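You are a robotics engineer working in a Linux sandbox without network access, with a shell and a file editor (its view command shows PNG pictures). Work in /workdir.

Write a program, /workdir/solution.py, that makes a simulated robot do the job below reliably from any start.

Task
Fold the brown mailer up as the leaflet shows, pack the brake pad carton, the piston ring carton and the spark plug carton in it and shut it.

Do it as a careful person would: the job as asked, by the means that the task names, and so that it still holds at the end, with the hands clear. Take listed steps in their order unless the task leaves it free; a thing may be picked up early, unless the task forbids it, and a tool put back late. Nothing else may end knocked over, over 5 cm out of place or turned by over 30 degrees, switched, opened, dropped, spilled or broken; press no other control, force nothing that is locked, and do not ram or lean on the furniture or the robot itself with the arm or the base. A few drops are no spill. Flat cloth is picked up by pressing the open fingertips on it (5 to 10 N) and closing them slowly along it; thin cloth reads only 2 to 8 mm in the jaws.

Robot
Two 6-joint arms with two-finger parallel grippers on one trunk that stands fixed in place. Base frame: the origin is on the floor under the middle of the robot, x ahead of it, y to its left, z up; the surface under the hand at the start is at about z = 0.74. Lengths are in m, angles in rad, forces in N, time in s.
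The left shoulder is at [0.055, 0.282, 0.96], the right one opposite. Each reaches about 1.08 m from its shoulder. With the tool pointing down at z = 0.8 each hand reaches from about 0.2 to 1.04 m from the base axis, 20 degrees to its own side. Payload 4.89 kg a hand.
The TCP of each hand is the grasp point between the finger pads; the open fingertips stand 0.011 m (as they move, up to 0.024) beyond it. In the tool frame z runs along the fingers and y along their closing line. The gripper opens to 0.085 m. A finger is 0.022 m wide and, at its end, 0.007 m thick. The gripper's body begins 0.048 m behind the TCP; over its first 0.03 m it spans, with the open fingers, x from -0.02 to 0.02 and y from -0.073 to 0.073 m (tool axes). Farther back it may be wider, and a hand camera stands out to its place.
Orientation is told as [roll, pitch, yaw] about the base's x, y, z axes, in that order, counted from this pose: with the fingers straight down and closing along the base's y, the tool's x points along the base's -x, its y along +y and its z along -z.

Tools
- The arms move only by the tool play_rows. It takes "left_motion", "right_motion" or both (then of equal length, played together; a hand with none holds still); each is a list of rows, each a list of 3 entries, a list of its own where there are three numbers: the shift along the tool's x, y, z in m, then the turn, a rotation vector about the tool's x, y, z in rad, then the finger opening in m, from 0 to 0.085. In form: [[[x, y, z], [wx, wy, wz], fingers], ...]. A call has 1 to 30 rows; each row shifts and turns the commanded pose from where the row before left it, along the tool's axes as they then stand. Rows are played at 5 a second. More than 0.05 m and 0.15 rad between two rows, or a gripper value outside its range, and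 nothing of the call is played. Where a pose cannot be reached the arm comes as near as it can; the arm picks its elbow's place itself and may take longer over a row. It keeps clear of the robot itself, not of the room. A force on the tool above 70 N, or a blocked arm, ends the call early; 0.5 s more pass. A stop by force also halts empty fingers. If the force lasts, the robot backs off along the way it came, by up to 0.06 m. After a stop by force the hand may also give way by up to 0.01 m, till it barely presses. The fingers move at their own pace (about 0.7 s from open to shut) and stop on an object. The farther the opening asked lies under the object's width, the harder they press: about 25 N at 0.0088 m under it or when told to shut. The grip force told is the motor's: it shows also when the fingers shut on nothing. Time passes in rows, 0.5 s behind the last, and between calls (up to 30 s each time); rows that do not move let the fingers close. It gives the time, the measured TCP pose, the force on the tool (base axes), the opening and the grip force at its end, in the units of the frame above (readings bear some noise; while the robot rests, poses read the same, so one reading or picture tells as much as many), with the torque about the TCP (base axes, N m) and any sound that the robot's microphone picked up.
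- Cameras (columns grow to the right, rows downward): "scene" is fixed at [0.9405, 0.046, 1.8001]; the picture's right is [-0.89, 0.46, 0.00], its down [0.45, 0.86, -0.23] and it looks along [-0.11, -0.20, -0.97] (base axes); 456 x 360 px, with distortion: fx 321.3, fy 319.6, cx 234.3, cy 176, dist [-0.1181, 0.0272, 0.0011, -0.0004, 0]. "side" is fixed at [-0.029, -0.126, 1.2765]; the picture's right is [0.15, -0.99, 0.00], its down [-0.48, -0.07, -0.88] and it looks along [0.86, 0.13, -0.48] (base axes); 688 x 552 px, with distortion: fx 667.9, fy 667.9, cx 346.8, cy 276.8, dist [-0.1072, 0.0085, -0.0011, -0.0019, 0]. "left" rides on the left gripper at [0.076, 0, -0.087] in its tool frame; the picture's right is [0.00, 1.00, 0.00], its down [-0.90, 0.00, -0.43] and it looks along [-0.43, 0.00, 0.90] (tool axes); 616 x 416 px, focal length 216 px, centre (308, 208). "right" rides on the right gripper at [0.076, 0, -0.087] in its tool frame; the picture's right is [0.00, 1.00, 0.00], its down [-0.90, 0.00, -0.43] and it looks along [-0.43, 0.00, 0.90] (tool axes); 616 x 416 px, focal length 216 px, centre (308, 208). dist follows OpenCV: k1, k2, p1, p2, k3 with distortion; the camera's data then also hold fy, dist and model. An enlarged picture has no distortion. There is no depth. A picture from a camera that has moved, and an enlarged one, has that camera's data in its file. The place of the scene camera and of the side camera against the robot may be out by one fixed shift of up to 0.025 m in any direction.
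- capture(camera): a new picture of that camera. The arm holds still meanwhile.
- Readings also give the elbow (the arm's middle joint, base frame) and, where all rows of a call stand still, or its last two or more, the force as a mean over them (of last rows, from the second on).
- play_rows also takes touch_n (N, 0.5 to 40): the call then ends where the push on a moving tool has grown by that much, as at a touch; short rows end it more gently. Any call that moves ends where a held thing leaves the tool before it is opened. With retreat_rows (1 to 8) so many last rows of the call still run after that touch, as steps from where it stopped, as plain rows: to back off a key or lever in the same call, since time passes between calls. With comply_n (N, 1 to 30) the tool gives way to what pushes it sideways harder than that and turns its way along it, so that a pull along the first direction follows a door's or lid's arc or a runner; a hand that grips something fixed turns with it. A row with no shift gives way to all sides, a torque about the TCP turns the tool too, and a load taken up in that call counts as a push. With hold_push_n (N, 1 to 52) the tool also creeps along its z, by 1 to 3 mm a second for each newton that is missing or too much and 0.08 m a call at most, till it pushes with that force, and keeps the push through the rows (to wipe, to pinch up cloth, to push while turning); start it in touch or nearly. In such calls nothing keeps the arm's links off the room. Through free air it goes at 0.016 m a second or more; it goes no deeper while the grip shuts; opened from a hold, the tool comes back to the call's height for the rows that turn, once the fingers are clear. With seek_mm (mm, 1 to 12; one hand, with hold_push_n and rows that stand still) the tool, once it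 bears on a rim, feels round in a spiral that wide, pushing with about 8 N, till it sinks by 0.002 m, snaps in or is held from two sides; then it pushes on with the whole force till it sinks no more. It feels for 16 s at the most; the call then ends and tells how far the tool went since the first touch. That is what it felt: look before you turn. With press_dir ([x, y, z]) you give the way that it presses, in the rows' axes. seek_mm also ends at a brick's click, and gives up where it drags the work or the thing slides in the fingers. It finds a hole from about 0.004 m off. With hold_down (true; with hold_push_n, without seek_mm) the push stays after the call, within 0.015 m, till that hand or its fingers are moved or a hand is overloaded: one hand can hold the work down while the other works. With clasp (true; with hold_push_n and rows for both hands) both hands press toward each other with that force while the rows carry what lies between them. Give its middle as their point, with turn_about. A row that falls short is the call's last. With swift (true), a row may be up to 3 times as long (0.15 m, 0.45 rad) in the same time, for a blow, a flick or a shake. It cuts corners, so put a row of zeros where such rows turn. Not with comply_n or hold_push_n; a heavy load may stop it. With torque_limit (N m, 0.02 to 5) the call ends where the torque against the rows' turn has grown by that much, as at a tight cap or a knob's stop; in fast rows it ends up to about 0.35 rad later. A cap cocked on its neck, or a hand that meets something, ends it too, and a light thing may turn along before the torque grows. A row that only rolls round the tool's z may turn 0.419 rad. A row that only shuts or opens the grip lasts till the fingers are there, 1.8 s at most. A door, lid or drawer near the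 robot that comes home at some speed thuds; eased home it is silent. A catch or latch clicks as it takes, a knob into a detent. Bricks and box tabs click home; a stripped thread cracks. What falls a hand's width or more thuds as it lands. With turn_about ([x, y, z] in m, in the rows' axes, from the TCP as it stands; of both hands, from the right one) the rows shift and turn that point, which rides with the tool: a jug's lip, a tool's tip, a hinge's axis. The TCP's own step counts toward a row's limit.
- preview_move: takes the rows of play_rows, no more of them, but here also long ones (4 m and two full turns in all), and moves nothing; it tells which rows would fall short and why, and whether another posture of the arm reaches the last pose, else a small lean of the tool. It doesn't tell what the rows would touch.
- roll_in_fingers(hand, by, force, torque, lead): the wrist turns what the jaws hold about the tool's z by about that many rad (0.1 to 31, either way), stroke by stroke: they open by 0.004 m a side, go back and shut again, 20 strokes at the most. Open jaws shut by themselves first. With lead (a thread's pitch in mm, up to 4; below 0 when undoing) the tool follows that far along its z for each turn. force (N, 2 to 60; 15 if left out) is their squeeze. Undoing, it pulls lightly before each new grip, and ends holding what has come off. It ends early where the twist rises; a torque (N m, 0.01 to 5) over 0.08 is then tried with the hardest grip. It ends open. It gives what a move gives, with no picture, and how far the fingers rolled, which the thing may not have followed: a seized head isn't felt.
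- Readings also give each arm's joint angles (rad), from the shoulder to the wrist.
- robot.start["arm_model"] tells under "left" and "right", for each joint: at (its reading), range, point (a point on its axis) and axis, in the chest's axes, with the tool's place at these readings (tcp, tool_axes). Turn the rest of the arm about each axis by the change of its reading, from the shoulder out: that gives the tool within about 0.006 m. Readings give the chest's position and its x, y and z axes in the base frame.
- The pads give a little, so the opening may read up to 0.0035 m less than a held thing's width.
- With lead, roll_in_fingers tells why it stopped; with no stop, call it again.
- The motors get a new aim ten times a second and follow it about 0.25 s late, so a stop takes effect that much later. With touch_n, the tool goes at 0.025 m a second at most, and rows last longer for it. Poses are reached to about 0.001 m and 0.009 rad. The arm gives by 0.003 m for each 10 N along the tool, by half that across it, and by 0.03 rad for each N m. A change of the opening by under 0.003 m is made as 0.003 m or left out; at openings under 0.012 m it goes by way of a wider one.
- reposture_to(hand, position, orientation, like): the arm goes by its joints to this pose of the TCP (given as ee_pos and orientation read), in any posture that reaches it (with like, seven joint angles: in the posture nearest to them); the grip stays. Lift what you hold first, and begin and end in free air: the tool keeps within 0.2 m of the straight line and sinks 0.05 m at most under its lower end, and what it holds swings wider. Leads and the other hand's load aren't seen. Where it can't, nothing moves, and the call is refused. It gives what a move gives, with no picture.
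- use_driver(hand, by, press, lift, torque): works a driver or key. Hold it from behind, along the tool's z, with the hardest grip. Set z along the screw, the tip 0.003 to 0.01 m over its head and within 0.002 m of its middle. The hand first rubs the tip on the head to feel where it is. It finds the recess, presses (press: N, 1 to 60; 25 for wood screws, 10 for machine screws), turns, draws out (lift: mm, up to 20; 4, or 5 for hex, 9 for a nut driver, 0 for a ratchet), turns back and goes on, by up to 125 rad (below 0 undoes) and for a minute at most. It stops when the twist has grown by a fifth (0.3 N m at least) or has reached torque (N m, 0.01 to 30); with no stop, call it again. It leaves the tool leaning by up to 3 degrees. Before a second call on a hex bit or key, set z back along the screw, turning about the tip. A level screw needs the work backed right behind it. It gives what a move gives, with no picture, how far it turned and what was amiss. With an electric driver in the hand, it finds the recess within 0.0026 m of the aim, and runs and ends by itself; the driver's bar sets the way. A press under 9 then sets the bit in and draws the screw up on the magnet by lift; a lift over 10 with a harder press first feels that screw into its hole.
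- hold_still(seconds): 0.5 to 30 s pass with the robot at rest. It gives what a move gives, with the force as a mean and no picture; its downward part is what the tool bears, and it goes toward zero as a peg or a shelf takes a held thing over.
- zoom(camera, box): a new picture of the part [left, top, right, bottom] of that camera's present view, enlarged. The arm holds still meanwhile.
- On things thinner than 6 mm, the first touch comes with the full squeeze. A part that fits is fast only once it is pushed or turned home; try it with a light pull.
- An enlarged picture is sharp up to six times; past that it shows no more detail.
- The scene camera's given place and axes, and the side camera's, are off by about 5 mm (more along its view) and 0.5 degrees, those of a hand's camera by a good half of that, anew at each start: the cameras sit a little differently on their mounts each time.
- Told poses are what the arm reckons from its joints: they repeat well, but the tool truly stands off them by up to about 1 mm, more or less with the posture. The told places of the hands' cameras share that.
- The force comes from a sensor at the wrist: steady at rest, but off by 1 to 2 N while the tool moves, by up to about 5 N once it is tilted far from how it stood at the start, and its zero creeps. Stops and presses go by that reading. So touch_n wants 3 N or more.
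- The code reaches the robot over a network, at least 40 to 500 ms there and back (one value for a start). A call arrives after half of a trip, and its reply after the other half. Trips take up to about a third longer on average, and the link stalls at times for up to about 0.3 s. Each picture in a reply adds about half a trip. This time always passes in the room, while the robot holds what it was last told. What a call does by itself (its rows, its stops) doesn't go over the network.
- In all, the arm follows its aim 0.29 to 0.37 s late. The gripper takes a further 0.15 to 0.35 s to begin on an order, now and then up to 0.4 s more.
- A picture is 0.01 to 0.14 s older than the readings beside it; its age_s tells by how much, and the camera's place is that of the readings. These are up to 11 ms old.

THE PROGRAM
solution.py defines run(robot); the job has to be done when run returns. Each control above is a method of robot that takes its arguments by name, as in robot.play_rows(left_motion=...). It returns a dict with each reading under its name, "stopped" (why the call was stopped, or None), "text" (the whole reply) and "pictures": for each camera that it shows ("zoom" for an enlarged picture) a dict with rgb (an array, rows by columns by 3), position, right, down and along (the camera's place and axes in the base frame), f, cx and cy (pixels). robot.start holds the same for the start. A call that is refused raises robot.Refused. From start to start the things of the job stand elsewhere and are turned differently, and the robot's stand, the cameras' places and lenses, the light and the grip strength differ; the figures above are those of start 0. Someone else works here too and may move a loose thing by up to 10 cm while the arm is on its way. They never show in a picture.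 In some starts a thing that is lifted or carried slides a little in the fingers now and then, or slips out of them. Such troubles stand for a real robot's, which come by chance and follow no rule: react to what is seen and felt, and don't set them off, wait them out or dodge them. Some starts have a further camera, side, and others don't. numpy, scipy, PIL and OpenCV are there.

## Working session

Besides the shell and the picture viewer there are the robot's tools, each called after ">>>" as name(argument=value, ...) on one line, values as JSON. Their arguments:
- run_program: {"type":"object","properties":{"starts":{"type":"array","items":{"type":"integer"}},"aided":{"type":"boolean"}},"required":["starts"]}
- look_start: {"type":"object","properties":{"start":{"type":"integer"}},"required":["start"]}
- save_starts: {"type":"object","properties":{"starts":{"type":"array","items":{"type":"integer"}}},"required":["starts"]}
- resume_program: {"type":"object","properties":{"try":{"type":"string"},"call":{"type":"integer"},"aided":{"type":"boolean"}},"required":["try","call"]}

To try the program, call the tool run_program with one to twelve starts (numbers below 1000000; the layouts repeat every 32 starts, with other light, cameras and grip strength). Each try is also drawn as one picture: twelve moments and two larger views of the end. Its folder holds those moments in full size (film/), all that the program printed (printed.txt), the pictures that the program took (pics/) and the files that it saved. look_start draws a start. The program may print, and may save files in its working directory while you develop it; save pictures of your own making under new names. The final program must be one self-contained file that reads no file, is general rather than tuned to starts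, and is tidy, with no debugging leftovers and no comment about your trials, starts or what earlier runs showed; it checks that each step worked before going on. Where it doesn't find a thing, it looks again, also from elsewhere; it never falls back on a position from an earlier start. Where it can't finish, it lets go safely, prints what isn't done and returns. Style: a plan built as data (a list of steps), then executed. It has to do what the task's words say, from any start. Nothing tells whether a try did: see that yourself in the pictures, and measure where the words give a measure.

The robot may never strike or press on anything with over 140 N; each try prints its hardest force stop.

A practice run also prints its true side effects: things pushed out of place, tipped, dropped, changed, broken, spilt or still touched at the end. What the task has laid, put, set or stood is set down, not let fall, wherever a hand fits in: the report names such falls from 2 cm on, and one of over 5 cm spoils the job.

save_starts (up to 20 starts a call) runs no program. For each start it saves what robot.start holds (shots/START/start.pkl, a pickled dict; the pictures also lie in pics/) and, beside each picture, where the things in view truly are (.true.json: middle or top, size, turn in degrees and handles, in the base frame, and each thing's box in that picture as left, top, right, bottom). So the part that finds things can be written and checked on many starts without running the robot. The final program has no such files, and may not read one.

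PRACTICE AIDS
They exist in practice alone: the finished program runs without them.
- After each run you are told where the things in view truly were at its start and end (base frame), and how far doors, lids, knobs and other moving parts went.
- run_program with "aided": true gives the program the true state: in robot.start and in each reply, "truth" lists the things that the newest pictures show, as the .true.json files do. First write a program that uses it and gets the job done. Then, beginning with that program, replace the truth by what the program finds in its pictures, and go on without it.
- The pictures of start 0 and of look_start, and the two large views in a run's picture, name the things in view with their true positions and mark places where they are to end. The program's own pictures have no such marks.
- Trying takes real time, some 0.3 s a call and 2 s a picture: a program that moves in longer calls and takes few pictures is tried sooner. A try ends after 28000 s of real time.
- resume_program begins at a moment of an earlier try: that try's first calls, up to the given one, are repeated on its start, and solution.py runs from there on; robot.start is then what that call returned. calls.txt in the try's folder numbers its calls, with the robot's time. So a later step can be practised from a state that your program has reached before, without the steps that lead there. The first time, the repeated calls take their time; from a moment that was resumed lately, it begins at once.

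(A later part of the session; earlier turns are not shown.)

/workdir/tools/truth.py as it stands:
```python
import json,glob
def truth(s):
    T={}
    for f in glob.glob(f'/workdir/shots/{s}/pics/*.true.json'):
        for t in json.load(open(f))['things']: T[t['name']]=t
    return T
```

```bash
cd /workdir && cat src/b_vision.py
```

```text
# --------------------------------------------------------------------------- seeing

# Ranges of r = log(red / green), b = log(blue / green) and r + b / 2, counted from the table's green.
COLOURS = {
    "card": ((0.28, 0.90), (-0.90, 0.08), (0.20, 0.56)),
    "red": ((0.50, 3.00), (-0.45, 0.45), (0.62, 3.00)),
    "blue": ((-2.00, 0.16), (0.42, 3.00), (-2.00, 3.00)),
    "yellow": ((0.25, 0.90), (-3.00, -0.45), (-2.00, 0.16)),
    "grey": ((0.14, 0.38), (0.10, 0.36), (0.00, 1.00)),
}
CELL = 4
MOUNT_PLAY = np.array([3, 3, 3, 0.006, 0.006, 0.006])

Match = namedtuple("Match", "spot folds support")


class View:
    """A picture, with its camera's place in the table frame."""

    def __init__(self, picture, hands, mount):
        self.picture, self.hands, self.mount = picture, hands, mount
        self.axes = np.array([picture[name] for name in ("right", "down", "along")]).T
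        level = np.log(cv2.GaussianBlur(np.asarray(picture["rgb"], np.float32), (0, 0), 0.7) + 2)
        tint = level[..., ::2] - level[..., 1:2]
        green = (tint < -0.09).all(axis=2)
        if green.sum() < 200:
            green[:] = True
        self.tint = tint - np.median(tint[green], axis=0)
        self.light = level[..., 1] - np.median(level[green][:, 1])
        self.table = np.clip((0.3 - np.linalg.norm(self.tint, axis=2)) / 0.17, 0, 1)

    def colour(self, name):
        low, high = np.array(COLOURS[name]).T
        values = self.tint @ np.float32([[1, 0, 1], [0, 1, 0.5]])
        return ((values > low) & (values < high)).all(axis=2).astype(np.float32)

    def thing_and_ground(self, colour):
        """The pixels of a thing, and those of what it may lie on."""
        thing, ground = self.colour(colour), self.table
        if colour != "card":
            ground = cv2.dilate(ground + self.colour("card"), np.ones((5, 5))) * (1 - thing)
        return thing, ground

    def grain(self):
        """Along edges on or beside card, the cosine and sine of twice their direction."""
        image = cv2.GaussianBlur(np.dstack([self.light, self.tint[..., 0]]), (0, 0), 1)
        dy, dx = np.gradient(image, axis=(0, 1))
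        tensor = cv2.GaussianBlur(np.stack([dy ** 2 - dx ** 2, -2 * dx * dy, dx ** 2 + dy ** 2], 2).sum(axis=3), (0, 0), 1)
        return tensor[..., :2] / (tensor[..., 2:] + 0.02 ** 2) * cv2.dilate(self.colour("card"), np.ones((9, 9)))[..., None]

    def over_table(self):
        """The pixels that have the table top behind whatever they show."""
        lens = self.picture
        rays = (grid(*map(np.arange, self.table.shape[::-1]), lens["f"]) - (lens["cx"], lens["cy"], 0)) @ self.axes.T
        camera = np.array(lens["position"]) * 1000
        ground = camera + rays * (camera[2] - self.hands.table_height) / np.maximum(-rays[..., 2:], 1)
        ground = place(inverse(self.hands.table), ground)[..., :2]
        return ((ground > 0) & (ground < TABLE)).all(axis=2)

    def ahead(self, points):
        """Table-frame points in the camera's frame."""
        points = place(self.hands.table, points) + (0, 0, self.hands.table_height)
        points = (points - np.array(self.picture["position"]) * 1000) @ self.axes
        return points + self.mount[:3] + np.cross(self.mount[3:], points)

    def project(self, points):
        lens, points = self.picture, self.ahead(points)
        rays = points[..., :2] / np.maximum(points[..., 2:], 10)
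        if lens.get("dist") is not None:
            spread = np.minimum((rays ** 2).sum(axis=-1, keepdims=True), 1.5)
            rays *= 1 + lens["dist"][0] * spread + lens["dist"][1] * spread ** 2
        return rays * (lens["f"], lens.get("fy", lens["f"])) + (lens["cx"] - 0.5, lens["cy"] - 0.5)

    def silhouette(self, slabs):
        mask = np.zeros(self.table.shape, np.uint8)
        for piece in slabs:
            corners = np.round(self.project(piece.reshape(-1, 3)) * 8).astype(np.int32)
            cv2.fillConvexPoly(mask, cv2.convexHull(corners), 1, shift=3)
        return mask


def sample(image, pixels):
    return cv2.remap(image.astype(np.float32), pixels.astype(np.float32), None, cv2.INTER_LINEAR)


def grid(xs, ys, z=0):
    return np.dstack(np.meshgrid(xs, ys, [z])).astype(float)


def outline_points(view, slabs):
    """Points on a shape's outline in a view, as weights of its corners, with outward normals."""
    corners = np.concatenate([piece.reshape(-1, 3) for piece in slabs])
    rows, first = [], 0
    for piece in slabs:
        count = piece.shape[1]
        middle = view.project(piece).mean(axis=(0, 1))
        for a in range(count):
            b = (a + 1) % count
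            cuts = int(np.linalg.norm(piece[0, a] - piece[0, b]) / 4)
            rows += [(first + a, first + b, count, (k + 0.5) / cuts, *middle) for k in range(cuts)]
        first += 2 * count
    rows = np.array(rows)
    (a, b, other), share, index = rows[:, :3].T.astype(int), rows[:, 3], np.arange(len(rows))
    weights = np.zeros((2, len(rows), len(corners)))
    for face in (0, 1):
        weights[face, index, a + face * other] = 1 - share
        weights[face, index, b + face * other] = share
    pixels = view.project(weights @ corners)
    along = view.project(weights[0] @ corners + (corners[b] - corners[a]) / 100) - pixels[0]
    normals = along[:, ::-1] * (1, -1) / (np.linalg.norm(along, axis=1, keepdims=True) + 1e-9)
    normals *= np.sign(((pixels.mean(axis=0) - rows[:, 4:]) * normals).sum(axis=1, keepdims=True))
    outer = (pixels * normals).sum(axis=2).argmax(axis=0)
    beside = pixels[outer, index, None] + normals[:, None] * np.array([[2.0], [4.0]])
    free = (sample(1 - view.silhouette(slabs), beside) > 0.9).all(axis=1)
    return weights[outer, index][free], normals[free]


def find_edges(view, thing, ground, slabs, reach):
    """Where the thing's colour meets that of its ground, within `reach` pixels of a shape's outline."""
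    weights, normals = outline_points(view, slabs)
    pixels = view.project(weights @ np.concatenate([piece.reshape(-1, 3) for piece in slabs]))
    if not len(pixels):
        return weights, normals, pixels
    offsets = np.arange(-reach - 4, reach + 4.1, 0.5)
    lines = pixels[:, None] + normals[:, None] * offsets[:, None]
    ground = sample(ground, lines)
    inside = uniform_filter1d(sample(thing, lines), 7, axis=1)[:, 4:-12]
    outside = uniform_filter1d(ground, 7, axis=1)[:, 12:-4]
    offsets, index = offsets[8:-8], np.arange(len(pixels))
    best = (inside * outside - 0.2 * np.abs(offsets) / reach).argmax(axis=1)
    balance = uniform_filter1d(ground, 11, axis=1)[:, 8:-8][index, best]
    edges = pixels + normals * (offsets[best] + 5.5 * (0.5 - balance))[:, None]
    clear = (inside * outside)[index, best] > 0.45
    return weights[clear], normals[clear], edges[clear]


def match(views, colour, shape, spot, folds=None, loose=(), reaches=(12, 6, 3, 3), calibrate=False):
    """Fits a shape's spot, its loose creases and, if asked, the cameras' mounts to the views."""
    folds = folds or {}
    images = [view.thing_and_ground(colour) for view in views]
    mounts = list({id(view.mount): view.mount for view in views}.values()) if calibrate else []
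    expected = np.r_[spot, [folds.get(name, 0) for name in loose], np.zeros(6 * len(mounts)), 0]
    play = np.r_[100, 100, 100, np.full(len(loose), 4), np.tile(MOUNT_PLAY / 3, len(mounts)), 0.1 if calibrate else 0.5]

    def model(scaled):
        values = expected + scaled * play
        for mount, correction in zip(mounts, values[3 + len(loose):-1].reshape(-1, 6)):
            mount[:] = correction
        bent = {**folds, **dict(zip(loose, values[3:]))}
        return [place(values[:3], piece) for piece in shape(bent)], values, bent

    def misses(scaled, edges):
        slabs, values, _ = model(scaled)
        corners = np.concatenate([piece.reshape(-1, 3) for piece in slabs])
        return np.concatenate([((view.project(weights @ corners) - pixels) * normals).sum(axis=1) + values[-1]
                               for view, (weights, normals, pixels) in zip(views, edges)])

    def costs(scaled, edges, scale):
        miss = misses(scaled, edges)
        return np.r_[np.sign(miss) * scale * np.sqrt(np.log1p((miss / scale) ** 2)), scaled]

    scaled = np.zeros(len(play))
    for reach in reaches:
        slabs = model(scaled)[0]
        edges = [find_edges(view, *pair, slabs, reach) for view, pair in zip(views, images)]
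        scaled = least_squares(costs, scaled, args=(edges, reach / 3), method="lm", ftol=1e-3).x
    support = int((np.abs(misses(scaled, edges)) < 1).sum())
    _, values, bent = model(scaled)
    return Match(np.r_[values[:2], wrap(values[2])], bent, support)


def find_table(view):
    """The table's front left corner, as a spot: a green top of its size, with no green around it."""
    cell, count = 10, 181
    axis = np.arange(1 - count, count) * cell
    cells = grid(axis, axis)
    green = sample(view.table, view.project(cells))
    ahead = (np.linalg.norm(cells, axis=2) < 1100) & (cells[..., 1] > TABLE[1] / 2)
    options = []
    for yaw in np.arange(-180, 0, 1.5):
        aligned = sample(green, place((0, 0, yaw), cells)[..., :2] / cell + count - 1)
        top, wider = (cv2.boxFilter(aligned, -1, (TABLE // cell + rim).tolist(), normalize=False) for rim in (1, 11))
        score = (top - 4 * (wider - top)) * ahead
        middle = cells[np.unravel_index(score.argmax(), score.shape)]
        options.append((score.max(), compose((0, 0, yaw), middle - np.r_[TABLE / 2, 0])))
    score, spot = max(options, key=lambda option: option[0])
    if score * cell ** 2 < 0.1 * TABLE.prod():
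        raise Trouble("the table is not in sight")
    return spot


def edge_points(views, cells):
    """Where each column of cells first comes onto the table."""
    points = []
    for view in views:
        pixels = view.project(cells)
        green, bright = sample(view.table, pixels), sample(view.light > -0.9, pixels)
        for column, first in enumerate(np.argmax(green > 0.5, axis=0)):
            if 5 < first < len(cells) - 10 and bright[first - 5, column] \
                    and green[first + 3:first + 9, column].min() > 0.7:
                points.append(cells[first - 1:first + 1, column, :2].mean(axis=0))
    if len(points) < 15:
        raise Trouble("the table's edge is not in sight")
    return np.float32(points)


def find_corner(views):
    """The table's front left corner more exactly, from views taken over the table."""
    across = np.arange(-60, 60)
    front = edge_points(views, grid(np.arange(60, TABLE[0] - 200, 8), across))
    end = edge_points(views, grid(across, np.arange(60, TABLE[1] - 60, 8)).swapaxes(0, 1))
    dx, dy, x, y = cv2.fitLine(front, cv2.DIST_L1, 0, 0.01, 0.001).ravel()
    edge = np.array([x, y, np.degrees(np.arctan(dy / dx))], float)
    return compose(edge, (np.median(place(inverse(edge), end)[:, 0]), 0, 0))


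def find_patches(views, images, z=0, extent=TABLE):
    """Patches over the table that the images mark and no view shows as bare, largest first."""
    cells = grid(np.arange(0, extent[0], CELL), np.arange(5, extent[1], CELL), z)
    pixels = [view.project(cells) for view in views]
    marked = sum(sample(image, at) > 0.5 for image, at in zip(images, pixels))
    bare = sum(sample(view.table, at) > 0.8 for view, at in zip(views, pixels))
    mask = cv2.morphologyEx(((marked > 0) & (bare == 0)).astype(np.uint8), cv2.MORPH_CLOSE, np.ones((3, 3)))
    count, labels = cv2.connectedComponents(cv2.morphologyEx(mask, cv2.MORPH_OPEN, np.ones((3, 3))))
    return sorted((cells[labels == label][:, :2] for label in range(1, count)), key=len, reverse=True)


def find_blank(views):
    """The spot of the flat mailer, wherever it lies."""
    patches = find_patches(views, [view.colour("card") for view in views])
    if not patches or len(patches[0]) * CELL ** 2 < 30000:
        raise Trouble("the mailer is not in sight")
    seen = patches[0][::len(patches[0]) // 300]
    guesses = [compose(np.r_[seen.mean(axis=0), yaw], np.r_[-BLANK.mean(axis=0), 0]) for yaw in range(0, 360, 12)]
    for spot, _ in product(guesses, range(12)):
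        laid = place(spot, BLANK)
        spot[:2] += 3 * (seen - laid[cdist(seen, laid).argmin(axis=1)]).mean(axis=0)
    guesses.sort(key=lambda spot: cdist(seen, place(spot, BLANK)).min(axis=1).mean())
    return max((match(views, "card", mailer_shape, spot) for spot in guesses[:5]), key=lambda fit: fit.support).spot


def cover(views, images, slabs, spot):
    """The sum of the images' pixels that a shape covers in the views."""
    laid = [place(spot, piece) for piece in slabs]
    return sum(image[view.silhouette(laid) > 0].sum() for view, image in zip(views, images))


def climb(gain, spot, steps, ratio):
    """Walks from a spot to a better one while there is any, turning by a degree for `ratio` mm of a step."""
    gain, spot, ways = cache(gain), tuple(spot), np.array(list(product((0, 1, -1), repeat=3))) / (1, 1, ratio)
    for step in steps:
        last = None
        while spot != last:
            last, spot = spot, max(map(tuple, spot + step * ways), key=gain)
    return np.array(spot)


def top_contrast(views, images, slabs, spot):
    """How much stronger the images are just inside a carton's top face than just outside."""
    rim = rim_points(slabs)
    band = place(spot, [rim * np.r_[1 + way * 1.5 / rim.max(axis=0)[:2], 1] for way in (-1, 1)])
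    return sum(((1, -1) @ sample(image, view.project(band))).sum() for view, image in zip(views, images))


def find_carton(views, carton, ground):
    """The spot of a carton, or None. `ground` tells the height of what a point has under it."""
    images = [view.colour(carton.colour) for view in views]
    best, most = None, 0
    for points in find_patches(views, images, carton.height / 2):
        if 0.3 < len(points) * CELL ** 2 / (carton.length * carton.width) < 4:
            middle, _, yaw = cv2.minAreaRect(points.astype(np.float32))
            slabs = carton_shape(carton, ground(middle))
            for turn in (0, 45, 90, 135):
                fit = match(views, carton.colour, lambda _: slabs, np.r_[middle, yaw + turn], reaches=(16, 8, 4, 4))
                covered = cover(views, [image - 0.3 for image in images], slabs, fit.spot)
                if fit.support > 15 and covered > most:
                    best, most = fit.spot, covered
    if best is not None and ground(best):
        # In the box a carton's sides are dark, and it tints the card beside it.
        images = [image * np.ptp(view.picture["rgb"], axis=2) for view, image in zip(views, images)]
        best = climb(partial(top_contrast, views, images, carton_shape(carton, ground(best))), best, (2, 1, 0.5), 1)
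    return best


def find_leaflet(views):
    """The left end, right end and front of the leaflet's stand."""
    paper = [view.colour("grey") * (view.light > 0.15) for view in views]
    patches = find_patches(views, paper, extent=TABLE - 30)
    if not patches or len(patches[0]) * CELL ** 2 < 8000:
        return TABLE[[0, 0, 1]]
    low, high = np.percentile(patches[0], [0.5, 99.5], axis=0)
    return np.array([low[0], high[0], low[1]])


def follow_mailer(views, spot, folds):
    """Walks from a spot to the one where the mailer's shape covers the most card and the least table."""
    images = [view.colour("card") * view.over_table() - view.table for view in views]
    gain = partial(cover, views, images, mailer_shape(folds))
    spot = climb(gain, spot, (40, 20, 10, 5), 3)
    return Match(spot, folds, gain(spot))


def measure_fold(views, spot, folds, name, angles):
    """The angle of one crease at which the mailer's edges lie best on edges in the views."""
    grains = [view.grain() for view in views]

    def evidence(angle):
        panels = [place(spot, piece.mean(axis=0)) for piece in mailer_shape({**folds, name: angle})]
        edges = np.hstack([np.linspace(panel[:-1], panel[1:], 14)[1:-1] for panel in panels])
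        middles = np.vstack([np.tile(panel.mean(axis=0), (len(panel) - 1, 1)) for panel in panels])
        total = 0
        for view, grain in zip(views, grains):
            pixels = view.project(edges)
            twice = 2 * heading((pixels[-1] - pixels[0]).T)
            total += (sample(grain, pixels) * np.c_[cos(twice), sin(twice)]).sum(axis=2) \
                - sample(view.table, view.project(0.75 * edges + 0.25 * middles))
        return total.sum(axis=0) @ np.linalg.norm(edges[-1] - edges[0], axis=1)

    return max(angles, key=evidence)
```

```bash
cd /workdir && cat tools/build.py tools/brief.sh tools/ed.py tools/dryall.sh; grep -n "#11[0-9]" -A3 runs/057_start30/log.txt | cut -c1-700 | head -60
```

```text
"""build.py final | build.py dev [cheat] [last=K] [from=runs/NNN_startS:K]"""
import sys,glob,base64
src=''.join(open(f).read() for f in sorted(glob.glob('/workdir/src/*.py'))); A=dict((a.split('=')+[1])[:2] for a in sys.argv[1:])
if 'final' not in A:
    st,first='',0
    if 'from' in A:
        d,k=A['from'].split(':'); f=sorted(glob.glob(f'/workdir/{d}/state_{k}_*.pkl'),key=lambda f:int(f[:-4].split('_')[-1]))[0]; st=base64.b64encode(open(f,'rb').read()).decode(); first=int(k); print('resume call',f[:-4].split('_')[-1])
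    src+=open('/workdir/dev/wrap.py').read()+f"\nCHEAT={'cheat' in A}; FIRST={first}; LAST={A.get('last',99)}; STATE={st!r}\n"
    if 'tries' in A: src+=f"TRIES={A['tries']}\n"
    if 'extra' in A: src+=open('/workdir/dev/'+A['extra']+'.py').read()
open('/workdir/solution.py','w').write(src); compile(src,'solution.py','exec'); print(len(src.split('\n')),'lines')
#!/bin/bash
# brief.sh NNN : steps and troubles of a batch
cd /workdir; n=${1:-$(ls -d runs/* | tail -1 | cut -c6-8)}
for d in runs/${n}_*; do echo "--- $d"; grep -E '^(!!|==)|>>' $d/log.txt | grep -vE '>> (touch|LEFT-TOOL.{13,15}|heard: click(, click)?)$' | awk -v W=${W:-150} '/^==/{if(t||0){print substr($0,1,W)};t=0;l=$0;next}{print substr($0,1,W); if(/^!!/)t=1}END{print substr(l,1,W+20)}' | head -${N:-14}; done; date
A,B,C,D=('/workdir/src/'+n+'.py' for n in('a_core','b_vision','c_plan','d_job'))
def sub(f,a,b):
    s=open(f).read(); assert s.count(a)==1,(a,s.count(a)); open(f,'w').write(s.replace(a,b))
def between(f,a,z,b):
    s=open(f).read(); i=s.index(a); j=s.index(z,i); open(f,'w').write(s[:i]+b+s[j:])
#!/bin/bash
cd /workdir; (python3 tools/dry.py $(seq 0 15) > tmp/a.txt 2>&1 & python3 tools/dry.py $(seq 16 31) > tmp/b.txt 2>&1; wait); cat tmp/a.txt tmp/b.txt | tr -s ' ' | sed 's/\. / /g; s/, /,/g' > tmp/all.txt
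106:#110 set_back_wall L -64,102,104.8 F-3,-0,-0 g0.0 | 
107:#111 set_back_wall L -65,68,111.4 F-3,0,-0 g0.0 | B=89
108:#112 set_back_wall L -215,60,129.7 F-0,-0,1 g0.0 | 
109:#113 lock_wall R 55,-59,15.7 F-0,-0,0 g2.9/30N | F=88 B=86
110:#114 get_under_side L -242,0,32.8 F0,-0,0 g0.0 ERR-2,0,23 R 58,-58,21.7 F-0,-0,0 g2.9/30N | RO=8 @2,1,-0z16 tilt8 >> left hand out of reach, approached as far as the arm can: row 7 (row 7: the arm would meet the robot's body; s
111-!! Trouble a pose is out of reach
112:#115 let_go L -242,0,32.7 F0,-0,0 g0.0 ERR54,0,-45 |  >> left hand out of reach, approached as far as the arm can: row 1 (row 1: the arm would meet the robot's body; s
113-!! Trouble a pose is out of reach
114:#116 let_go L -242,0,32.7 F0,-0,0 g0.0 ERR54,-0,-45 |  >> left hand out of reach, approached as far as the arm can: row 1 (row 1: the arm would meet the robot's body; s
115-!! Trouble a pose is out of reach
116:#117 let_go L -242,0,32.7 F0,-0,0 g0.0 ERR54,0,-45 |  >> left hand out of reach, approached as far as the arm can: row 1 (row 1: the arm would meet the robot's body; s
117-!! Trouble a pose is out of reach
118-== 7 roll the left wall over and lock it #107-117 t247 F=88 B=86 LFE=88 RFE=85 LBE=84 RBE=84 RO=8 LW=10 @2,1,-0z16 tilt8
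119:#118 let_go L -242,0,32.7 F0,-0,0 g0.0 ERR54,0,-45 |  >> left hand out of reach, approached as far as the arm can: row 1 (row 1: the arm would meet the robot's body; s
120-!! Trouble a pose is out of reach
```

```bash
cd /workdir && cat tools/fake.py | head -150; cat tools/dry.py; cat dev/wrap.py; grep -n "114" runs/057_start30/calls.txt | head -3 | cut -c1-600
```

```text
"""dry run of solution.py: reach, joint 7, hand-hand clearance, wall clearance.  usage: fake.py START [U V yaw]"""
import sys,os,pickle,numpy as np,copy
sys.path[:0]=['/workdir/tools','/workdir']
from truth import truth
from scipy.spatial.transform import Rotation as Rot
from scipy.spatial import cKDTree
R0=np.diag([-1.,1,-1])
def tipoff(g): return float(np.interp(g,[0,10,20,30,40,50,60,70,80,85],[24.3,24.2,23.7,22.9,21.7,20.1,18.1,15.7,12.7,11]))
def ik(h,p,R):
    s=1 if h=='left' else -1; B=np.array([60,420*s,960.]); W=p-242*R[:,2]; d=W-B
    a=np.arctan2(d[1],d[0])+s*np.arcsin(134/np.hypot(*d[:2])); f=np.array([np.cos(a),np.sin(a),0]); l=s*np.array([-f[1],f[0],0])
    w=np.cross(R[:,2],l)*s; w/=np.linalg.norm(w); W1=W-100*w+134*l; r=(W1-B)@f; z=W1[2]-B[2]; D=np.hypot(r,z)
    e=np.arctan2(z,r)+np.arccos(np.clip((425**2+D*D-392**2)/(850*D),-1,1)); E=B+425*(f*np.cos(e)+[0,0,np.sin(e)])
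    q7=np.degrees(np.arctan2(np.cross(-w,R[:,0])@R[:,2],-w@R[:,0]))
    caps=[(B-138*l,E-138*l,52),(E-10*l,E-150*l,60),(E,W1,40),(W1+58*l,W1-134*l,42),(W-130*w,W,42),(W-20*R[:,2],W+110*R[:,2],40)]
    return min(817-D,np.hypot(max(W1[0]-160,0),max(W1[2]-800,0))-66,D-130),q7,caps
def box(x,y,h,d=6):
    g=np.stack(np.meshgrid(*[np.linspace(a,b,max(2,int(abs(b-a)/d)+1)) for a,b in(x,y,h)]),-1).reshape(-1,3); return g
_G={}
def grip(g):
    g=round(g/5)*5
    if g not in _G:
        o=24.3-tipoff(g); P=[]
        for s in(-1,1):
            P+=[box((-11,11),(s*g/2,s*(g/2+6.5)),(0,37),4),box((-7,7),(s*g/2,s*(g/2+12.5)),(6,42),4),box((-13,13),(s*g/2,s*(g/2+31)),(43,55))]
            a=np.array([g/2+25,50]); b=np.array([np.interp(g,[0,40,85],[55,60,60]),np.interp(g,[0,40,85],[86,93,96])])
            for t in np.linspace(0,1,9):
                c=a+(b-a)*t; P.append(box((-16,16),(s*(c[0]-6),s*(c[0]+6)),(c[1]-6,c[1]+6)))
                c=np.array([g/2+7,45])*(1-t)+t*np.array([13,100-o]); P.append(box((-19,19),(s*(c[0]-5),s*(c[0]+5)),(c[1]-4,c[1]+4)))
        P+=[box((-15,15),(-35,35),(72-o,125-o)),box((63,96),(-12,12),(106-o,138-o)),box((-53,-33),(-15,15),(106-o,143-o)),box((37,63),(-5,5),(130-o,148-o))]
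        t=np.linspace(0,6.28,30); P+=[np.c_[37.5*np.cos(t),37.5*np.sin(t),t*0+z-o] for z in range(124,170,6)]
        P=np.vstack(P); P[:,2]=tipoff(g)-P[:,2]; _G[g]=P
    return _G[g]
def capp(c): return np.vstack([np.c_[np.linspace(a,b,14),np.full(14,r)] for a,b,r in c])
class Fake:
    class Refused(Exception): pass
    def __init__(s,st,pose=None):
        s.start=pickle.load(open(f'/workdir/shots/{st}/start.pkl','rb')); s.T=truth(st); s.start['truth']=copy.deepcopy(list(s.T.values())); s.pose=pose
        if pose and os.environ.get('ATPOSE'): s.reply0(); s.start['truth']=list(s.T.values())
        s.P={h:[np.array(s.start[h+'_ee_pos'])*1000,Rot.from_euler('xyz',s.start[h+'_orientation']).as_matrix()@R0,85] for h in('left','right')}; s.t=0; s.n=0
    def reply0(s):
        if s.pose: U,V,y=s.pose; s.T['brown mailer'].update(centre=[(U+V)*.0007071,(V-U)*.0007071,.741],yaw=y-45)
    def reply(s,stop=None):
        s.reply0(); r=dict(s.start); r.update(text='time',stopped=stop,time=s.t,truth=list(s.T.values()))
        for h,(p,R,g) in s.P.items(): r[h+'_ee_pos']=list(p/1000); r[h+'_orientation']=list(Rot.from_matrix(R@R0).as_euler('xyz')); r[h+'_finger_gap']=g/1000
        return r
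    def play_rows(s,left_motion=None,right_motion=None,**kw):
        M={h:m for h,m in(('left',left_motion),('right',right_motion)) if m}; s.n+=1; worst=[999,0,999,0,999]; stop=None
        for i in range(len(next(iter(M.values())))):
            s.t+=.2; C={}; G={}
            for h in s.P:
                p,R,g=s.P[h]
                if h in M:
                    d,w,g=M[h][i]; assert np.linalg.norm(d)<=.05 and np.linalg.norm(w)<=.15 or kw.get('swift'),(d,w)
                    p=p+R@np.array(d)*1000; R=R@Rot.from_rotvec(w).as_matrix(); g*=1000; s.P[h]=[p,R,g]
                m,q7,c=ik(h,p,R); C[h]=capp(c); G[h]=p+grip(g)@R.T
                if h in M:
                    worst[0]=min(worst[0],m); worst[1]=max(worst[1],abs(q7)); worst[3]=max(worst[3],(C[h]@[.7071,.7071,0,1]).max(),(G[h]@[.7071,.7071,0]).max())
                    worst[4]=min(worst[4],G[h][(grip(g)[:,2]<tipoff(g)-15)&(G[h]@[.7071,.7071,0]>(s.pose[1]-95 if s.pose else 0)),2].min(initial=999)-740)
                    worst[4]=min(worst[4],(C[h][:,2]-C[h][:,3]).min()-775)
                    if 'touch_n' in kw and G[h][:,2].min()<740.3: stop='touch'
            d=cKDTree(G['left']).query(G['right'])[0].min()
            for a,b in(('left','right'),('right','left')): d=min(d,(cKDTree(G[a]).query(C[b][:,:3])[0]-C[b][:,3]).min())
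            d=min(d,(np.linalg.norm(C['left'][:,None,:3]-C['right'][None,:,:3],axis=2)-C['left'][:,None,3]-C['right'][None,:,3]).min()); worst[2]=min(worst[2],d)
            if stop: break
        s.t+=.8; f=sys._getframe(1); names=[]
        while f: names.append(f.f_code.co_name+':'+str(f.f_lineno)); f=f.f_back
        name=[n for n in names if n.split(':')[0] not in('go','mv','hold','free','<module>')][0]
        bad=worst[0]<25 or worst[1]>165 or worst[2]<30 or worst[3]>(s.pose[1]+480 if s.pose else 800) or worst[4]<5
        if bad or os.environ.get('ALL'): print(f'#{s.n} t{s.t:.0f} {name} reach {worst[0]:.0f} q7 {worst[1]:.0f} hands {worst[2]:.0f} V {worst[3]:.0f} table {worst[4]:.0f}')
        return s.reply(stop)
    def capture(s,camera): s.n+=1; r=s.reply(); r['pictures']={camera:s.start['pictures'].get(camera,s.start['pictures']['left'])}; return r
    def zoom(s,camera,box): return s.capture(camera)
    def hold_still(s,seconds): s.n+=1; return s.reply()
if __name__=='__main__':
    import solution; os.chdir('/workdir/tmp'); open('log.txt','w')
    f=Fake(int(sys.argv[1]),[float(a) for a in sys.argv[2:5]]); solution.run(f); print('calls',f.n,'time',round(f.t))
"""dry run of src/*.py on true layouts. usage: dry.py START...   env ALL=1, STEPS=n"""
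import sys,os,pickle,time,glob,types
sys.path[:0]=['/workdir/tools']
import fake as F
from scipy.spatial import cKDTree
exec(compile(''.join(open(f).read() for f in sorted(glob.glob('/workdir/src/*.py'))),'sol','exec'))
np.set_printoptions(precision=0,suppress=True,linewidth=200)
L=pickle.load(open('/workdir/tools/layouts.pkl','rb')); LOW=[]
def surface(slabs):
    P=[]
    for s in slabs:
        r=np.linspace(s[1],np.roll(s[1],1,0),25).reshape(-1,3); P.append(np.linspace(r,s[1].mean(0),8).reshape(-1,3))
    return np.vstack(P)
class Dry:
    class Refused(Exception): pass
    def __init__(s,st):
        s.start=pickle.load(open(f'/workdir/shots/{st}/start.pkl','rb')); s.t=s.n=0
        s.P={h:[np.array(s.start[h+'_ee_pos'])*1000,Rotation.from_euler('xyz',s.start[h+'_orientation']).as_matrix()@F.R0,85] for h in('left','right')}
    def play_rows(s,left_motion=None,right_motion=None,**kw):
        M={h:m for h,m in(('left',left_motion),('right',right_motion)) if m}; s.n+=1; W=dict(reach=999,q7=999,hands=999,fixed=999,mailer=999,carton=999); stop=None
        site=s.job.site; H=s.job.hands; T=lambda p:place(inverse(H.table),p[:,:3])-(0,0,740)
        f=sys._getframe(1); names=[]
        while f:
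            if f.f_code.co_name not in('move','move_both','hold_down','ease_off','<module>','perform','run','attempt','main'): names.append(f.f_code.co_name+':'+str(f.f_lineno))
            f=f.f_back
        mt=cKDTree(place(site.mailer,surface(mailer_shape(site.folds)))); ct=cKDTree(np.vstack([place(sp,surface(carton_shape(c))) for c,sp in site.cartons.items()]))
        for i in range(len(next(iter(M.values())))):
            s.t+=.2; C={}; G={}
            for side,h in HANDS.items():
                p,R,g=s.P[h]
                if h in M:
                    d,w,g=M[h][i]; assert np.linalg.norm(d)<=.05 and np.linalg.norm(w)<=.15 and 0<=g<=.085,(d,w,g)
                    p=p+R@np.array(d)*1000; R=R@Rotation.from_rotvec(w).as_matrix(); g=g*1000+H.squeeze[side]
                    z=(p+R[:,2]*F.tipoff(g))[2]-11*abs(R[2,0])
                    if 'touch_n' in kw and z<740: stop='touch'; p=p+(0,0,740-z)
                    s.P[h]=[p,R,g]
                m,q7,c=F.ik(h,p,R); C[h]=F.capp(c); G[h]=p+F.grip(g)[::3]@R.T
                if h in M:
                    g_=T(G[h])
                    for k,v in dict(reach=m,q7=175-abs(q7),fixed=min(site.clearance(g_).min(),(site.clearance(T(C[h]))-C[h][:,3]).min()),mailer=mt.query(g_,distance_upper_bound=40)[0].min(),carton=ct.query(g_,distance_upper_bound=40)[0].min()).items(): W[k]=min(W[k],v)
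                    if s.index in range(2,9): LOW.append(place(inverse(site.mailer),g_[g_[:,2]<34]))
            d=cKDTree(G['left']).query(G['right'],distance_upper_bound=60)[0].min()
            for a,b in(('left','right'),('right','left')): d=min(d,(cKDTree(G[a]).query(C[b][:,:3])[0]-C[b][:,3]).min())
            d=min(d,(cdist(C['left'][:,:3],C['right'][:,:3])-C['left'][:,None,3]-C['right'][None,:,3]).min()); W['hands']=min(W['hands'],d)
            if stop: break
        s.t+=.8; fn=names[0].split(':')[0]
        bad=W['reach']<15 or W['q7']<5 or W['hands']<20 or W['fixed']<14 or W['carton']<6 and fn not in('pick_up','set_down','pack','park','push','carry_in') and s.index<10 or W['mailer']<2.5 and fn in('stand_by','views_from')
        if bad or os.environ.get('ALL'): print(f'  #{s.n} t{s.t:.0f}','<'.join(names[:2]),*[f'{k} {v:.0f}' for k,v in W.items() if v<40])
        r=dict(s.start); r.update(text='click',stopped=stop,time=s.t)
        for h,(p,R,g) in s.P.items(): r[h+'_ee_pos']=list(p/1000); r[h+'_orientation']=list(Rotation.from_matrix(R@F.R0).as_euler('xyz')); r[h+'_finger_gap']=max(g,2)/1000
        return r
def main(st,layout=None):
    l=layout or L[st]; rob=Dry(st); job=rob.job=Job(rob); site=job.site
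    job.hands.table=l['table']; site.leaflet=l['leaflet']; site.mailer=l['spots']['brown mailer']; site.cartons={c:l['spots'][c.name] for c in CARTONS}
    true=dict(site.cartons); job.views=lambda *a:[]; job.see_mailer=lambda v,b=():site.folds.update(b)
    def sc(*a): true.update(site.cartons); site.cartons.update(true); return []
    job.see_cartons=sc; ps=job.push
    job.push=lambda side,c,st,x:(ps(side,c,st,x),site.cartons.update({c:compose(site.mailer,(x,3,-90))}))
    site.work=site.work_spot(); out=[]; t=time.time(); print(st,place((0,0,45),l['table'][:2]),site.mailer,'work',site.work[0])
    sl,pk,gr=job.slide,job.park,site.grasp
    job.slide=lambda h,sp:(out.append(f"slide{[(round(v[0][0]),round(v[0][1]),*v[1:]) for v in h.values()]}->{sp[-1]}"),sl(h,sp))
    job.park=lambda c,r:(pk(c,r),out.append(f'park {c.colour}->{site.cartons[c][:2]}'))
    def g2(*a):
        g=gr(*a); t=f'{g.carton.colour}:{g.lean},{g.tilt},+{g.opening-g.carton.width}'
        if t not in out and (g.lean>8 or g.tilt or g.opening-g.carton.width<20): out.append(t)
        return g
    site.grasp=g2; rob.index=0
    job.views_from(LOOKOUTS[0]); job.views_of_blank()
    try:
        for rob.index,step in list(enumerate(PLAN))[1:int(os.environ.get('STEPS',99))]:
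            e=job.perform(step)
            if e: raise e
    except Trouble as e: print('  TROUBLE',e)
    print('   ',*out,'| calls',rob.n,'time',round(rob.t),'cpu',round(time.time()-t))
if __name__=='__main__':
    for a in sys.argv[1:]: main(int(a))
    if LOW: pickle.dump(np.vstack(LOW),open('/workdir/tmp/low.pkl','wb'))


# ===== DEV WRAPPER =====
import pickle, sys, base64, traceback
np.set_printoptions(precision=1, suppress=True, linewidth=250)
SHORT={'front wall':'F','back wall':'B','lid':'Lid','tuck flap':'T','left front ear':'LFE','right front ear':'RFE','left back ear':'LBE','right back ear':'RBE',
 'left outer wall':'LO','left wall top':'LT','left inner wall':'LI','right outer wall':'RO','right wall top':'RT','right inner wall':'RI','left lid wing':'LW','right lid wing':'RW'}
MINE={'front':'F','back':'B','lid':'Lid','tuck':'T','left front ear':'LFE','right front ear':'RFE','left back ear':'LBE','right back ear':'RBE',
 'left wall':'LO','left rim':'LT','left lining':'LI','right wall':'RO','right rim':'RT','right lining':'RI','left wing':'LW','right wing':'RW'}
def log(*a): open('log.txt','a').write(' '.join(str(x) for x in a)+'\n')
def fm(v,k=0): return ','.join(f'{x:.{k}f}' for x in v)
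class Spy:
    def __init__(s,robot):
        s.r=robot; s.Refused=robot.Refused; s.start=robot.start; s.n=0; s.T={}; s.P={}; s.job=None; s.pics=[]; s.upd(robot.start); s.k=0
    def upd(s,r): s.T.update({t['name'].replace('brown mailer ',''):t for t in r.get('truth',[])})
    def true(s,name):
        t=s.T.get(name)
        return None if t is None else compose(inverse(s.job.hands.table),np.r_[np.array(t['centre'][:2])*1000,t['yaw']])
    def angles(s,all=False):
        o=[]
        for n,a in SHORT.items():
            if n in s.T and (abs(s.T[n]['now']-s.P.get(n,0))>=2 and not all or all and abs(s.T[n]['now'])>=2):
                s.P[n]=s.T[n]['now']; o.append(f"{a}={s.P[n]:.0f}")
        m=s.job.site.mailer
        if m is not None:
            for n in ['brown mailer']+[c.name for c in CARTONS]:
                if n in s.T:
                    t=s.T[n]; k=np.r_[np.array(t['centre'])*1000,t['yaw'],t.get('tilt',0)]
                    if np.abs(k-s.P.get(n,k)).max()>1.5 or all and n[:5]=='brown':
                        o.append(f"{n[:3] if n[:5]!='brown' else ''}@{fm(compose(inverse(m),s.true(n)))}"+(f"z{k[2]-740:.0f}" if n[:5]!='brown' or k[2]>743 else '')+(f" tilt{k[4]:.0f}" if k[4] else '')); s.P[n]=k
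                    s.P.setdefault(n,k)
        return ' '.join(o)
    def __getattr__(s,name):
        def call(**kw):
            r=getattr(s.r,name)(**kw); s.n+=1; s.upd(r); H=s.job.hands
            if name=='capture': s.pics.append((kw['camera'],r['pictures'][kw['camera']])); return r
            f=sys._getframe(1)
            while f.f_code.co_name in('move','move_both'): f=f.f_back
            old,H.reply=H.reply,r; o=[]
            for side,h in HANDS.items():
                if h+'_motion' in kw:
                    m=H.pose(side,True); e=place((0,0,-H.table[2]-H.frame[2]),H.tcp(side)[0]-H.aim[side][0])
                    o.append(f"{h[0].upper()} {fm(m[:2])},{m[2]:.1f} F{fm(place((0,0,-H.table[2]-H.frame[2]),H.force(side)))} g{m[6]:.1f}"+(f"/{r[h+'_finger_force']:.0f}N" if m[6]>.5 and r[h+'_finger_force']>2 else '')+(' ERR'+fm(e) if np.linalg.norm(e)>2.5 else ''))
            H.reply=old
            extra=[l[:110] for l in r['text'].split('\n') if not l.startswith(('time','left_','right_','chest','left joints','right joints','stops so far','hardest press'))]
            extra=['touch' if 'changed by as much' in e else 'LEFT-TOOL '+e[11:24] if 'left the tool' in e else e for e in extra]
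            log(f"#{s.n} {f.f_code.co_name}",*o,'|',s.angles(),*(['>>']+extra if extra else []))
            return r
        return call
_Job=Job
def _init(self,robot,_o=Job.__init__):
    _o(self,Spy(robot)); self.robot.job=self
    if STATE:
        d=pickle.loads(base64.b64decode(STATE)); self.robot.n=d['n']; self.robot.T={**d['T'],**self.robot.T}
        self.hands.__dict__.update(d['hands']); self.site.__dict__.update(d['site']); self.mounts=d['mounts']
        self.site.cartons={c:d['cartons'][c.name] for c in CARTONS if c.name in d['cartons']}
Job.__init__=_init
def _state(self):
    return dict(n=self.robot.n,T=dict(self.robot.T),mounts=self.mounts,hands={k:v for k,v in self.hands.__dict__.items() if k in('table','table_height','frame','opening')},
                site={k:v for k,v in self.site.__dict__.items() if k not in('hands','cartons')},cartons={c.name:v for c,v in self.site.cartons.items()})
def _views(self,*sides,_o=Job.views):
    s=self.robot; s.pics=[]; v=_o(self,*sides)
    pickle.dump(dict(_state(self),pics=s.pics,step=s.k,caller=sys._getframe(1).f_code.co_name),open(f'look_{s.n:03d}.pkl','wb')); return v
Job.views=_views
def _see(self,views,*a,_o=Job.see_mailer,**k):
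    r=_o(self,views,*a,**k); s=self.robot; t=s.true('brown mailer'); site=self.site; inv={v:k for k,v in SHORT.items()}
    e=compose(inverse(t),site.mailer) if t is not None else site.mailer
    log(f'  see#{s.n} err',fm(e,1),'->',r,*[f"{MINE[n]}={a:.0f}"+(f"({s.T[inv[MINE[n]]]['now']:.0f})" if inv[MINE[n]] in s.T else '') for n,a in site.folds.items() if inv[MINE[n]] not in s.T or abs(a-s.T[inv[MINE[n]]]['now'])>6])
    if CHEAT and t is not None and np.abs(e).max()>3: site.mailer=t; log('!! used truth',fm(e,1))
    return r
Job.see_mailer=_see
def _cart(self,views,*a,_o=Job.see_cartons,**k):
    old=dict(self.site.cartons); r=_o(self,views,*a,**k); o=[]
    for c,sp in self.site.cartons.items():
        t=self.robot.true(c.name); m=90 if c.length==c.width else 180
        if sp is not old.get(c): o.append(c.colour+(' err '+fm(np.r_[sp[:2]-t[:2],(sp[2]-t[2]+m/2)%m-m/2]) if t is not None else ' '+fm(sp)))
    log(f'  cartons#{self.robot.n}',*o); return r
Job.see_cartons=_cart
def _perform(self,step,_o=Job.perform):
    s=self.robot; s.k=k=PLAN.index(step)
    if k<FIRST or k>LAST+1: return
    pickle.dump(_state(self),open(f'state_{k}_{s.n}.pkl','wb')); n=s.n
    if k>LAST: return
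    try: return _o(self,step)
    finally: log(f'== {k} {step.title} #{n}-{s.n} t{self.hands.reply["time"]:.0f}',s.angles(True))
Job.perform=_perform
def _ti(self,m): Exception.__init__(self,m); log('!! Trouble',m)
Trouble.__init__=_ti
def run(robot,_o=run):
    try: _o(robot)
    except Exception as e: log('!! END',type(e).__name__,e,'' if isinstance(e,Trouble) else traceback.format_exc())
def snap(job,name,at=(0,0,40),rad=170,cam='side'):
    s=job.robot; H=job.hands
    if not hasattr(s,'cams') or not isinstance(s.cams,dict): s.cams={}
    if cam not in s.cams:
        try: s.cams[cam]=s.capture(camera=cam)['pictures'][cam]
        except s.Refused: return snap(job,name,at,rad,'scene')
    c=s.cams[cam]; v=View(c,H,np.zeros(6)); p=place(job.site.mailer,at); u,w=v.project(p); k=c['f']*rad/v.ahead(p)[2]; Hh,Ww=c['rgb'].shape[:2]
    r=s.r.zoom(camera=cam,box=[int(max(0,u-k)),int(max(0,w-k*.78)),int(min(Ww,u+k)),int(min(Hh,w+k*.78))]); s.n+=1; s.upd(r)
    cv2.imwrite(name+'.png',r['pictures']['zoom']['rgb'][:,:,::-1]); log('  pic',name,s.angles())
114:114 244.2 s play_rows
```

```bash
cd /workdir && cat tmp/all.txt | cut -c1-260 | head -80; ls runs/057_start30 runs/057_start30/film | head -60
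```

```text
0 [150 300.] [360 109 -19.] work 335.0
 park red->[ 80 255.] park blue->[255 455.] slide[(-120,122,0,0),(120,122,0,0)]->[335 73 0.] | calls 31 time 63 cpu 1
1 [200 250.] [412 99 12.] work 330.0
 park red->[ 80 280.] park blue->[205 430.] slide[(-120,122,0,0),(120,122,0,0)]->[330 73 0.] | calls 31 time 64 cpu 1
2 [150 300.] [431 214 103.] work 335.0
 park red->[155 455.] park blue->[ 55 330.] slide[(98,233,0,0),(-120,122,0,0)]->[374 159 52.] slide[(-98,233,0,0),(120,122,180,18)]->[335 73 0.] | calls 39 time 82 cpu 3
3 [200 300.] [466 134 21.] work 285.0
 park red->[ 55 380.] park blue->[230 455.] slide[(-98,233,0,0),(120,122,0,18)]->[285 73 0.] | calls 31 time 65 cpu 2
4 [150 200.] [431 115 -2.] work 420.0
 park yellow->[680 230.] slide[(-120,122,0,0),(120,122,0,0)]->[420 73 0.] | calls 21 time 46 cpu 1
5 [150 300.] [372 240 25.] work 335.0
 park red->[ 55 205.] park yellow->[730 155.] slide[(-120,122,0,0),(164,-71,0,0)]->[327 103 0.] slide[(-120,122,0,0),(120,122,0,0)]->[335 73 0.] | calls 39 time 78 cpu 2
6 [200 250.] [ 407 169 -145.] work 330.0
 park red->[180 455.] park blue->[ 55 205.] slide[(164,-71,0,0),(-98,233,180,18)]->[320 192 -93.] slide[(-164,-71,0,0),(120,122,0,0)]->[322 103 0.] slide[(-120,122,0,0),(120,122,0,0)]->[330 73 0.] | calls 47 time 101 cpu 5
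7 [250 250.] [302 186 -27.] work 280.0
 park red->[ 55 405.] park blue->[155 455.] slide[(-120,122,0,0),(120,122,0,0)]->[280 73 0.] | calls 31 time 68 cpu 2
8 [200 300.] [378 213 -7.] work 285.0
 park red->[ 55 430.] park blue->[155 480.] slide[(-120,122,0,0),(164,-71,0,0)]->[277 103 0.] slide[(-120,122,0,0),(120,122,0,0)]->[285 73 0.] | calls 39 time 78 cpu 2
9 [150 300.] [456 189 22.] work 335.0
 park red->[ 55 205.] park blue->[105 380.] park yellow->[730 155.] slide[(-120,122,0,0),(164,-71,0,0)]->[327 103 0.] slide[(-120,122,0,0),(120,122,0,0)]->[335 73 0.] | calls 49 time 99 cpu 3
10 [150 200.] [479 172 7.] work 420.0
 #15 t33 pick_up:1118<park:1138 reach 26 fixed 11 mailer 28
 #16 t34 pick_up:1121<park:1138 reach 26 fixed 12 mailer 32
 park blue->[180 355.] yellow:8,-8,+12 park yellow->[780 255.] slide[(-120,122,0,0),(164,-71,0,0)]->[412 103 0.] slide[(-120,122,0,0),(120,122,0,0)]->[420 73 0.] | calls 39 time 77 cpu 2
11 [150 200.] [433 151 -19.] work 420.0
 park blue->[ 55 180.] park yellow->[730 180.] slide[(-120,122,0,0),(120,122,0,0)]->[420 73 0.] | calls 31 time 64 cpu 2
12 [150 300.] [369 171 -6.] work 335.0
 #13 t33 slide:1149<<lambda>:61 reach 13 fixed 29
 park red->[130 405.] slide[(-120,122,0,0),(120,122,0,0)]->[335 73 0.] | calls 21 time 50 cpu 1
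13 [150 300.] [428 211 0.] work 340.0
 #34 t68 slide:1156<<lambda>:61 q7 36 fixed 7 mailer 14
 #35 t70 slide:1161<<lambda>:61 q7 36 fixed 7 mailer 2
 park red->[ 80 230.] park blue->[155 430.] slide[(-120,122,0,0),(164,-71,0,0)]->[332 103 0.] slide[(-120,122,0,0),(120,122,0,0)]->[340 73 0.] | calls 39 time 80 cpu 2
14 [150 300.] [460 141 20.] work 335.0
 park red->[ 80 230.] park blue->[180 430.] slide[(-120,122,0,0),(120,122,180,18)]->[335 73 0.] | calls 31 time 67 cpu 2
15 [150 300.] [431 198 16.] work 335.0
 park red->[105 380.] park blue->[ 55 205.] slide[(-120,122,0,0),(164,-71,0,0)]->[327 103 0.] slide[(-120,122,0,0),(120,122,0,0)]->[335 73 0.] | calls 39 time 77 cpu 2
16 [150 300.] [414 127 12.] work 340.0
 #32 t64 slide:1154<<lambda>:61 q7 36 fixed 14 mailer 30
 #34 t67 slide:1156<<lambda>:61 q7 36 fixed 7 mailer 14
 #35 t69 slide:1161<<lambda>:61 q7 36 fixed 7 mailer 2
 park red->[ 80 255.] park blue->[105 380.] slide[(-120,122,0,0),(164,-71,0,0)]->[332 103 0.] slide[(-120,122,0,0),(120,122,0,0)]->[340 73 0.] | calls 39 time 79 cpu 2
17 [150 300.] [383 189 -15.] work 335.0
 park red->[ 80 255.] park blue->[130 405.] slide[(-120,122,0,0),(120,122,0,18)]->[335 73 0.] | calls 31 time 64 cpu 1
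18 [150 300.] [345 203 -18.] work 335.0
 park red->[130 405.] park blue->[ 55 255.] park yellow->[655 180.] slide[(-120,122,0,0),(120,122,0,0)]->[335 73 0.] | calls 41 time 85 cpu 2
19 [150 200.] [384 166 -15.] work 395.0
 park red->[180 405.] park yellow->[680 205.] slide[(-120,122,0,0),(120,122,0,18)]->[395 73 0.] | calls 31 time 64 cpu 2
20 [200 250.] [376 156 -62.] work 330.0
 park red->[ 80 305.] park blue->[ 80 430.] slide[(-164,-71,0,0),(120,122,0,0)]->[322 103 0.] slide[(-120,122,0,0),(120,122,0,0)]->[330 73 0.] | calls 39 time 81 cpu 2
21 [250 250.] [ 305 191 -126.] work 280.0
 park red->[ 55 380.] park blue->[155 455.] slide[(164,-71,0,0),(-98,233,180,18)]->[270 190 -90.] slide[(-164,-71,0,0),(120,122,0,0)]->[272 103 0.] slide[(-120,122,0,0),(120,122,0,0)]->[280 73 0.] | calls 48 time 100 cpu 4
22 [150 200.] [435 175 18.] work 420.0
 park blue->[155 355.] slide[(-120,122,0,0),(120,122,180,0)]->[420 73 0.] | calls 21 time 48 cpu 1
23 [200 300.] [525 131 35.] work 285.0
 park red->[ 55 380.] park blue->[205 455.] slide[(-120,122,0,0),(164,-71,0,18)]->[277 103 0.] slide[(-120,122,0,0),(120,122,0,0)]->[285 73 0.] | calls 39 time 83 cpu 2
24 [150 250.] [483 268 128.] work 380.0
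 park red->[ 55 180.] slide[(98,233,0,0),(-120,122,0,0)]->[420 159 52.] slide[(-98,233,0,0),(120,122,180,0)]->[380 73 0.] | calls 29 time 65 cpu 3
25 [250 250.] [382 149 -36.] work 280.0
 park red->[155 455.] park blue->[ 55 380.] slide[(-120,122,0,0),(120,122,0,0)]->[280 73 0.] | calls 31 time 66 cpu 1
26 [250 200.] [405 126 2.] work 320.0
 park red->[155 430.] park blue->[ 55 230.] park yellow->[655 255.] slide[(-120,122,0,0),(120,122,0,0)]->[320 73 0.] | calls 41 time 82 cpu 2
27 [250 250.] [ 273 276 -116.] work 280.0
 #13 t34 slide:1149<<lambda>:61 reach 14
 #21 t50 slide:1149<<lambda>:61 reach 14 q7 38
 park red->[ 55 405.] slide[(164,-71,0,0),(-98,233,180,0)]->[230 192 -93.] slide[(-120,122,0,0),(120,122,0,0)]->[280 73 0.] | calls 29 time 69 cpu 2
28 [150 300.] [424 236 129.] work 335.0
 park red->[130 405.] park blue->[ 55 305.] slide[(98,233,0,0),(-120,122,0,0)]->[391 144 53.] slide[(-98,233,0,0),(120,122,180,18)]->[335 73 0.] | calls 39 time 82 cpu 3
29 [200 250.] [422 164 -15.] work 330.0
 park red->[ 55 205.] park blue->[205 455.] slide[(-120,122,0,0),(164,-71,0,0)]->[322 103 0.] slide[(-120,122,0,0),(120,122,0,0)]->[330 73 0.] | calls 39 time 80 cpu 2
30 [150 350.] [461 128 -7.] work 290.0
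 park red->[ 55 380.] park blue->[230 455.] slide[(-120,122,0,0),(120,122,0,18)]->[290 73 0.] | calls 31 time 67 cpu 2
31 [150 200.] [421 181 -1.] work 420.0
 park red->[ 55 180.] park blue->[180 355.] slide[(-120,122,0,0),(120,122,0,0)]->[420 73 0.] | calls 31 time 64 cpu 2
runs/057_start30:
calls.txt
film
film.png
log.txt
look_004.pkl
look_007.pkl
look_009.pkl
look_020.pkl
look_022.pkl
look_033.pkl
look_036.pkl
look_045.pkl
look_048.pkl
look_061.pkl
look_071.pkl
look_083.pkl
look_095.pkl
look_107.pkl
pics
printed.txt
solution.py
state_0_0.pkl
state_1_7.pkl
state_2_48.pkl
state_3_61.pkl
state_4_71.pkl
state_5_83.pkl
state_6_95.pkl
state_7_107.pkl

runs/057_start30/film:
00_0s.png
01_12s.png
02_35s.png
03_47s.png
04_66s.png
05_89s.png
06_106s.png
07_130s.png
08_160s.png
09_178s.png
10_211s.png
11_248s.png
```

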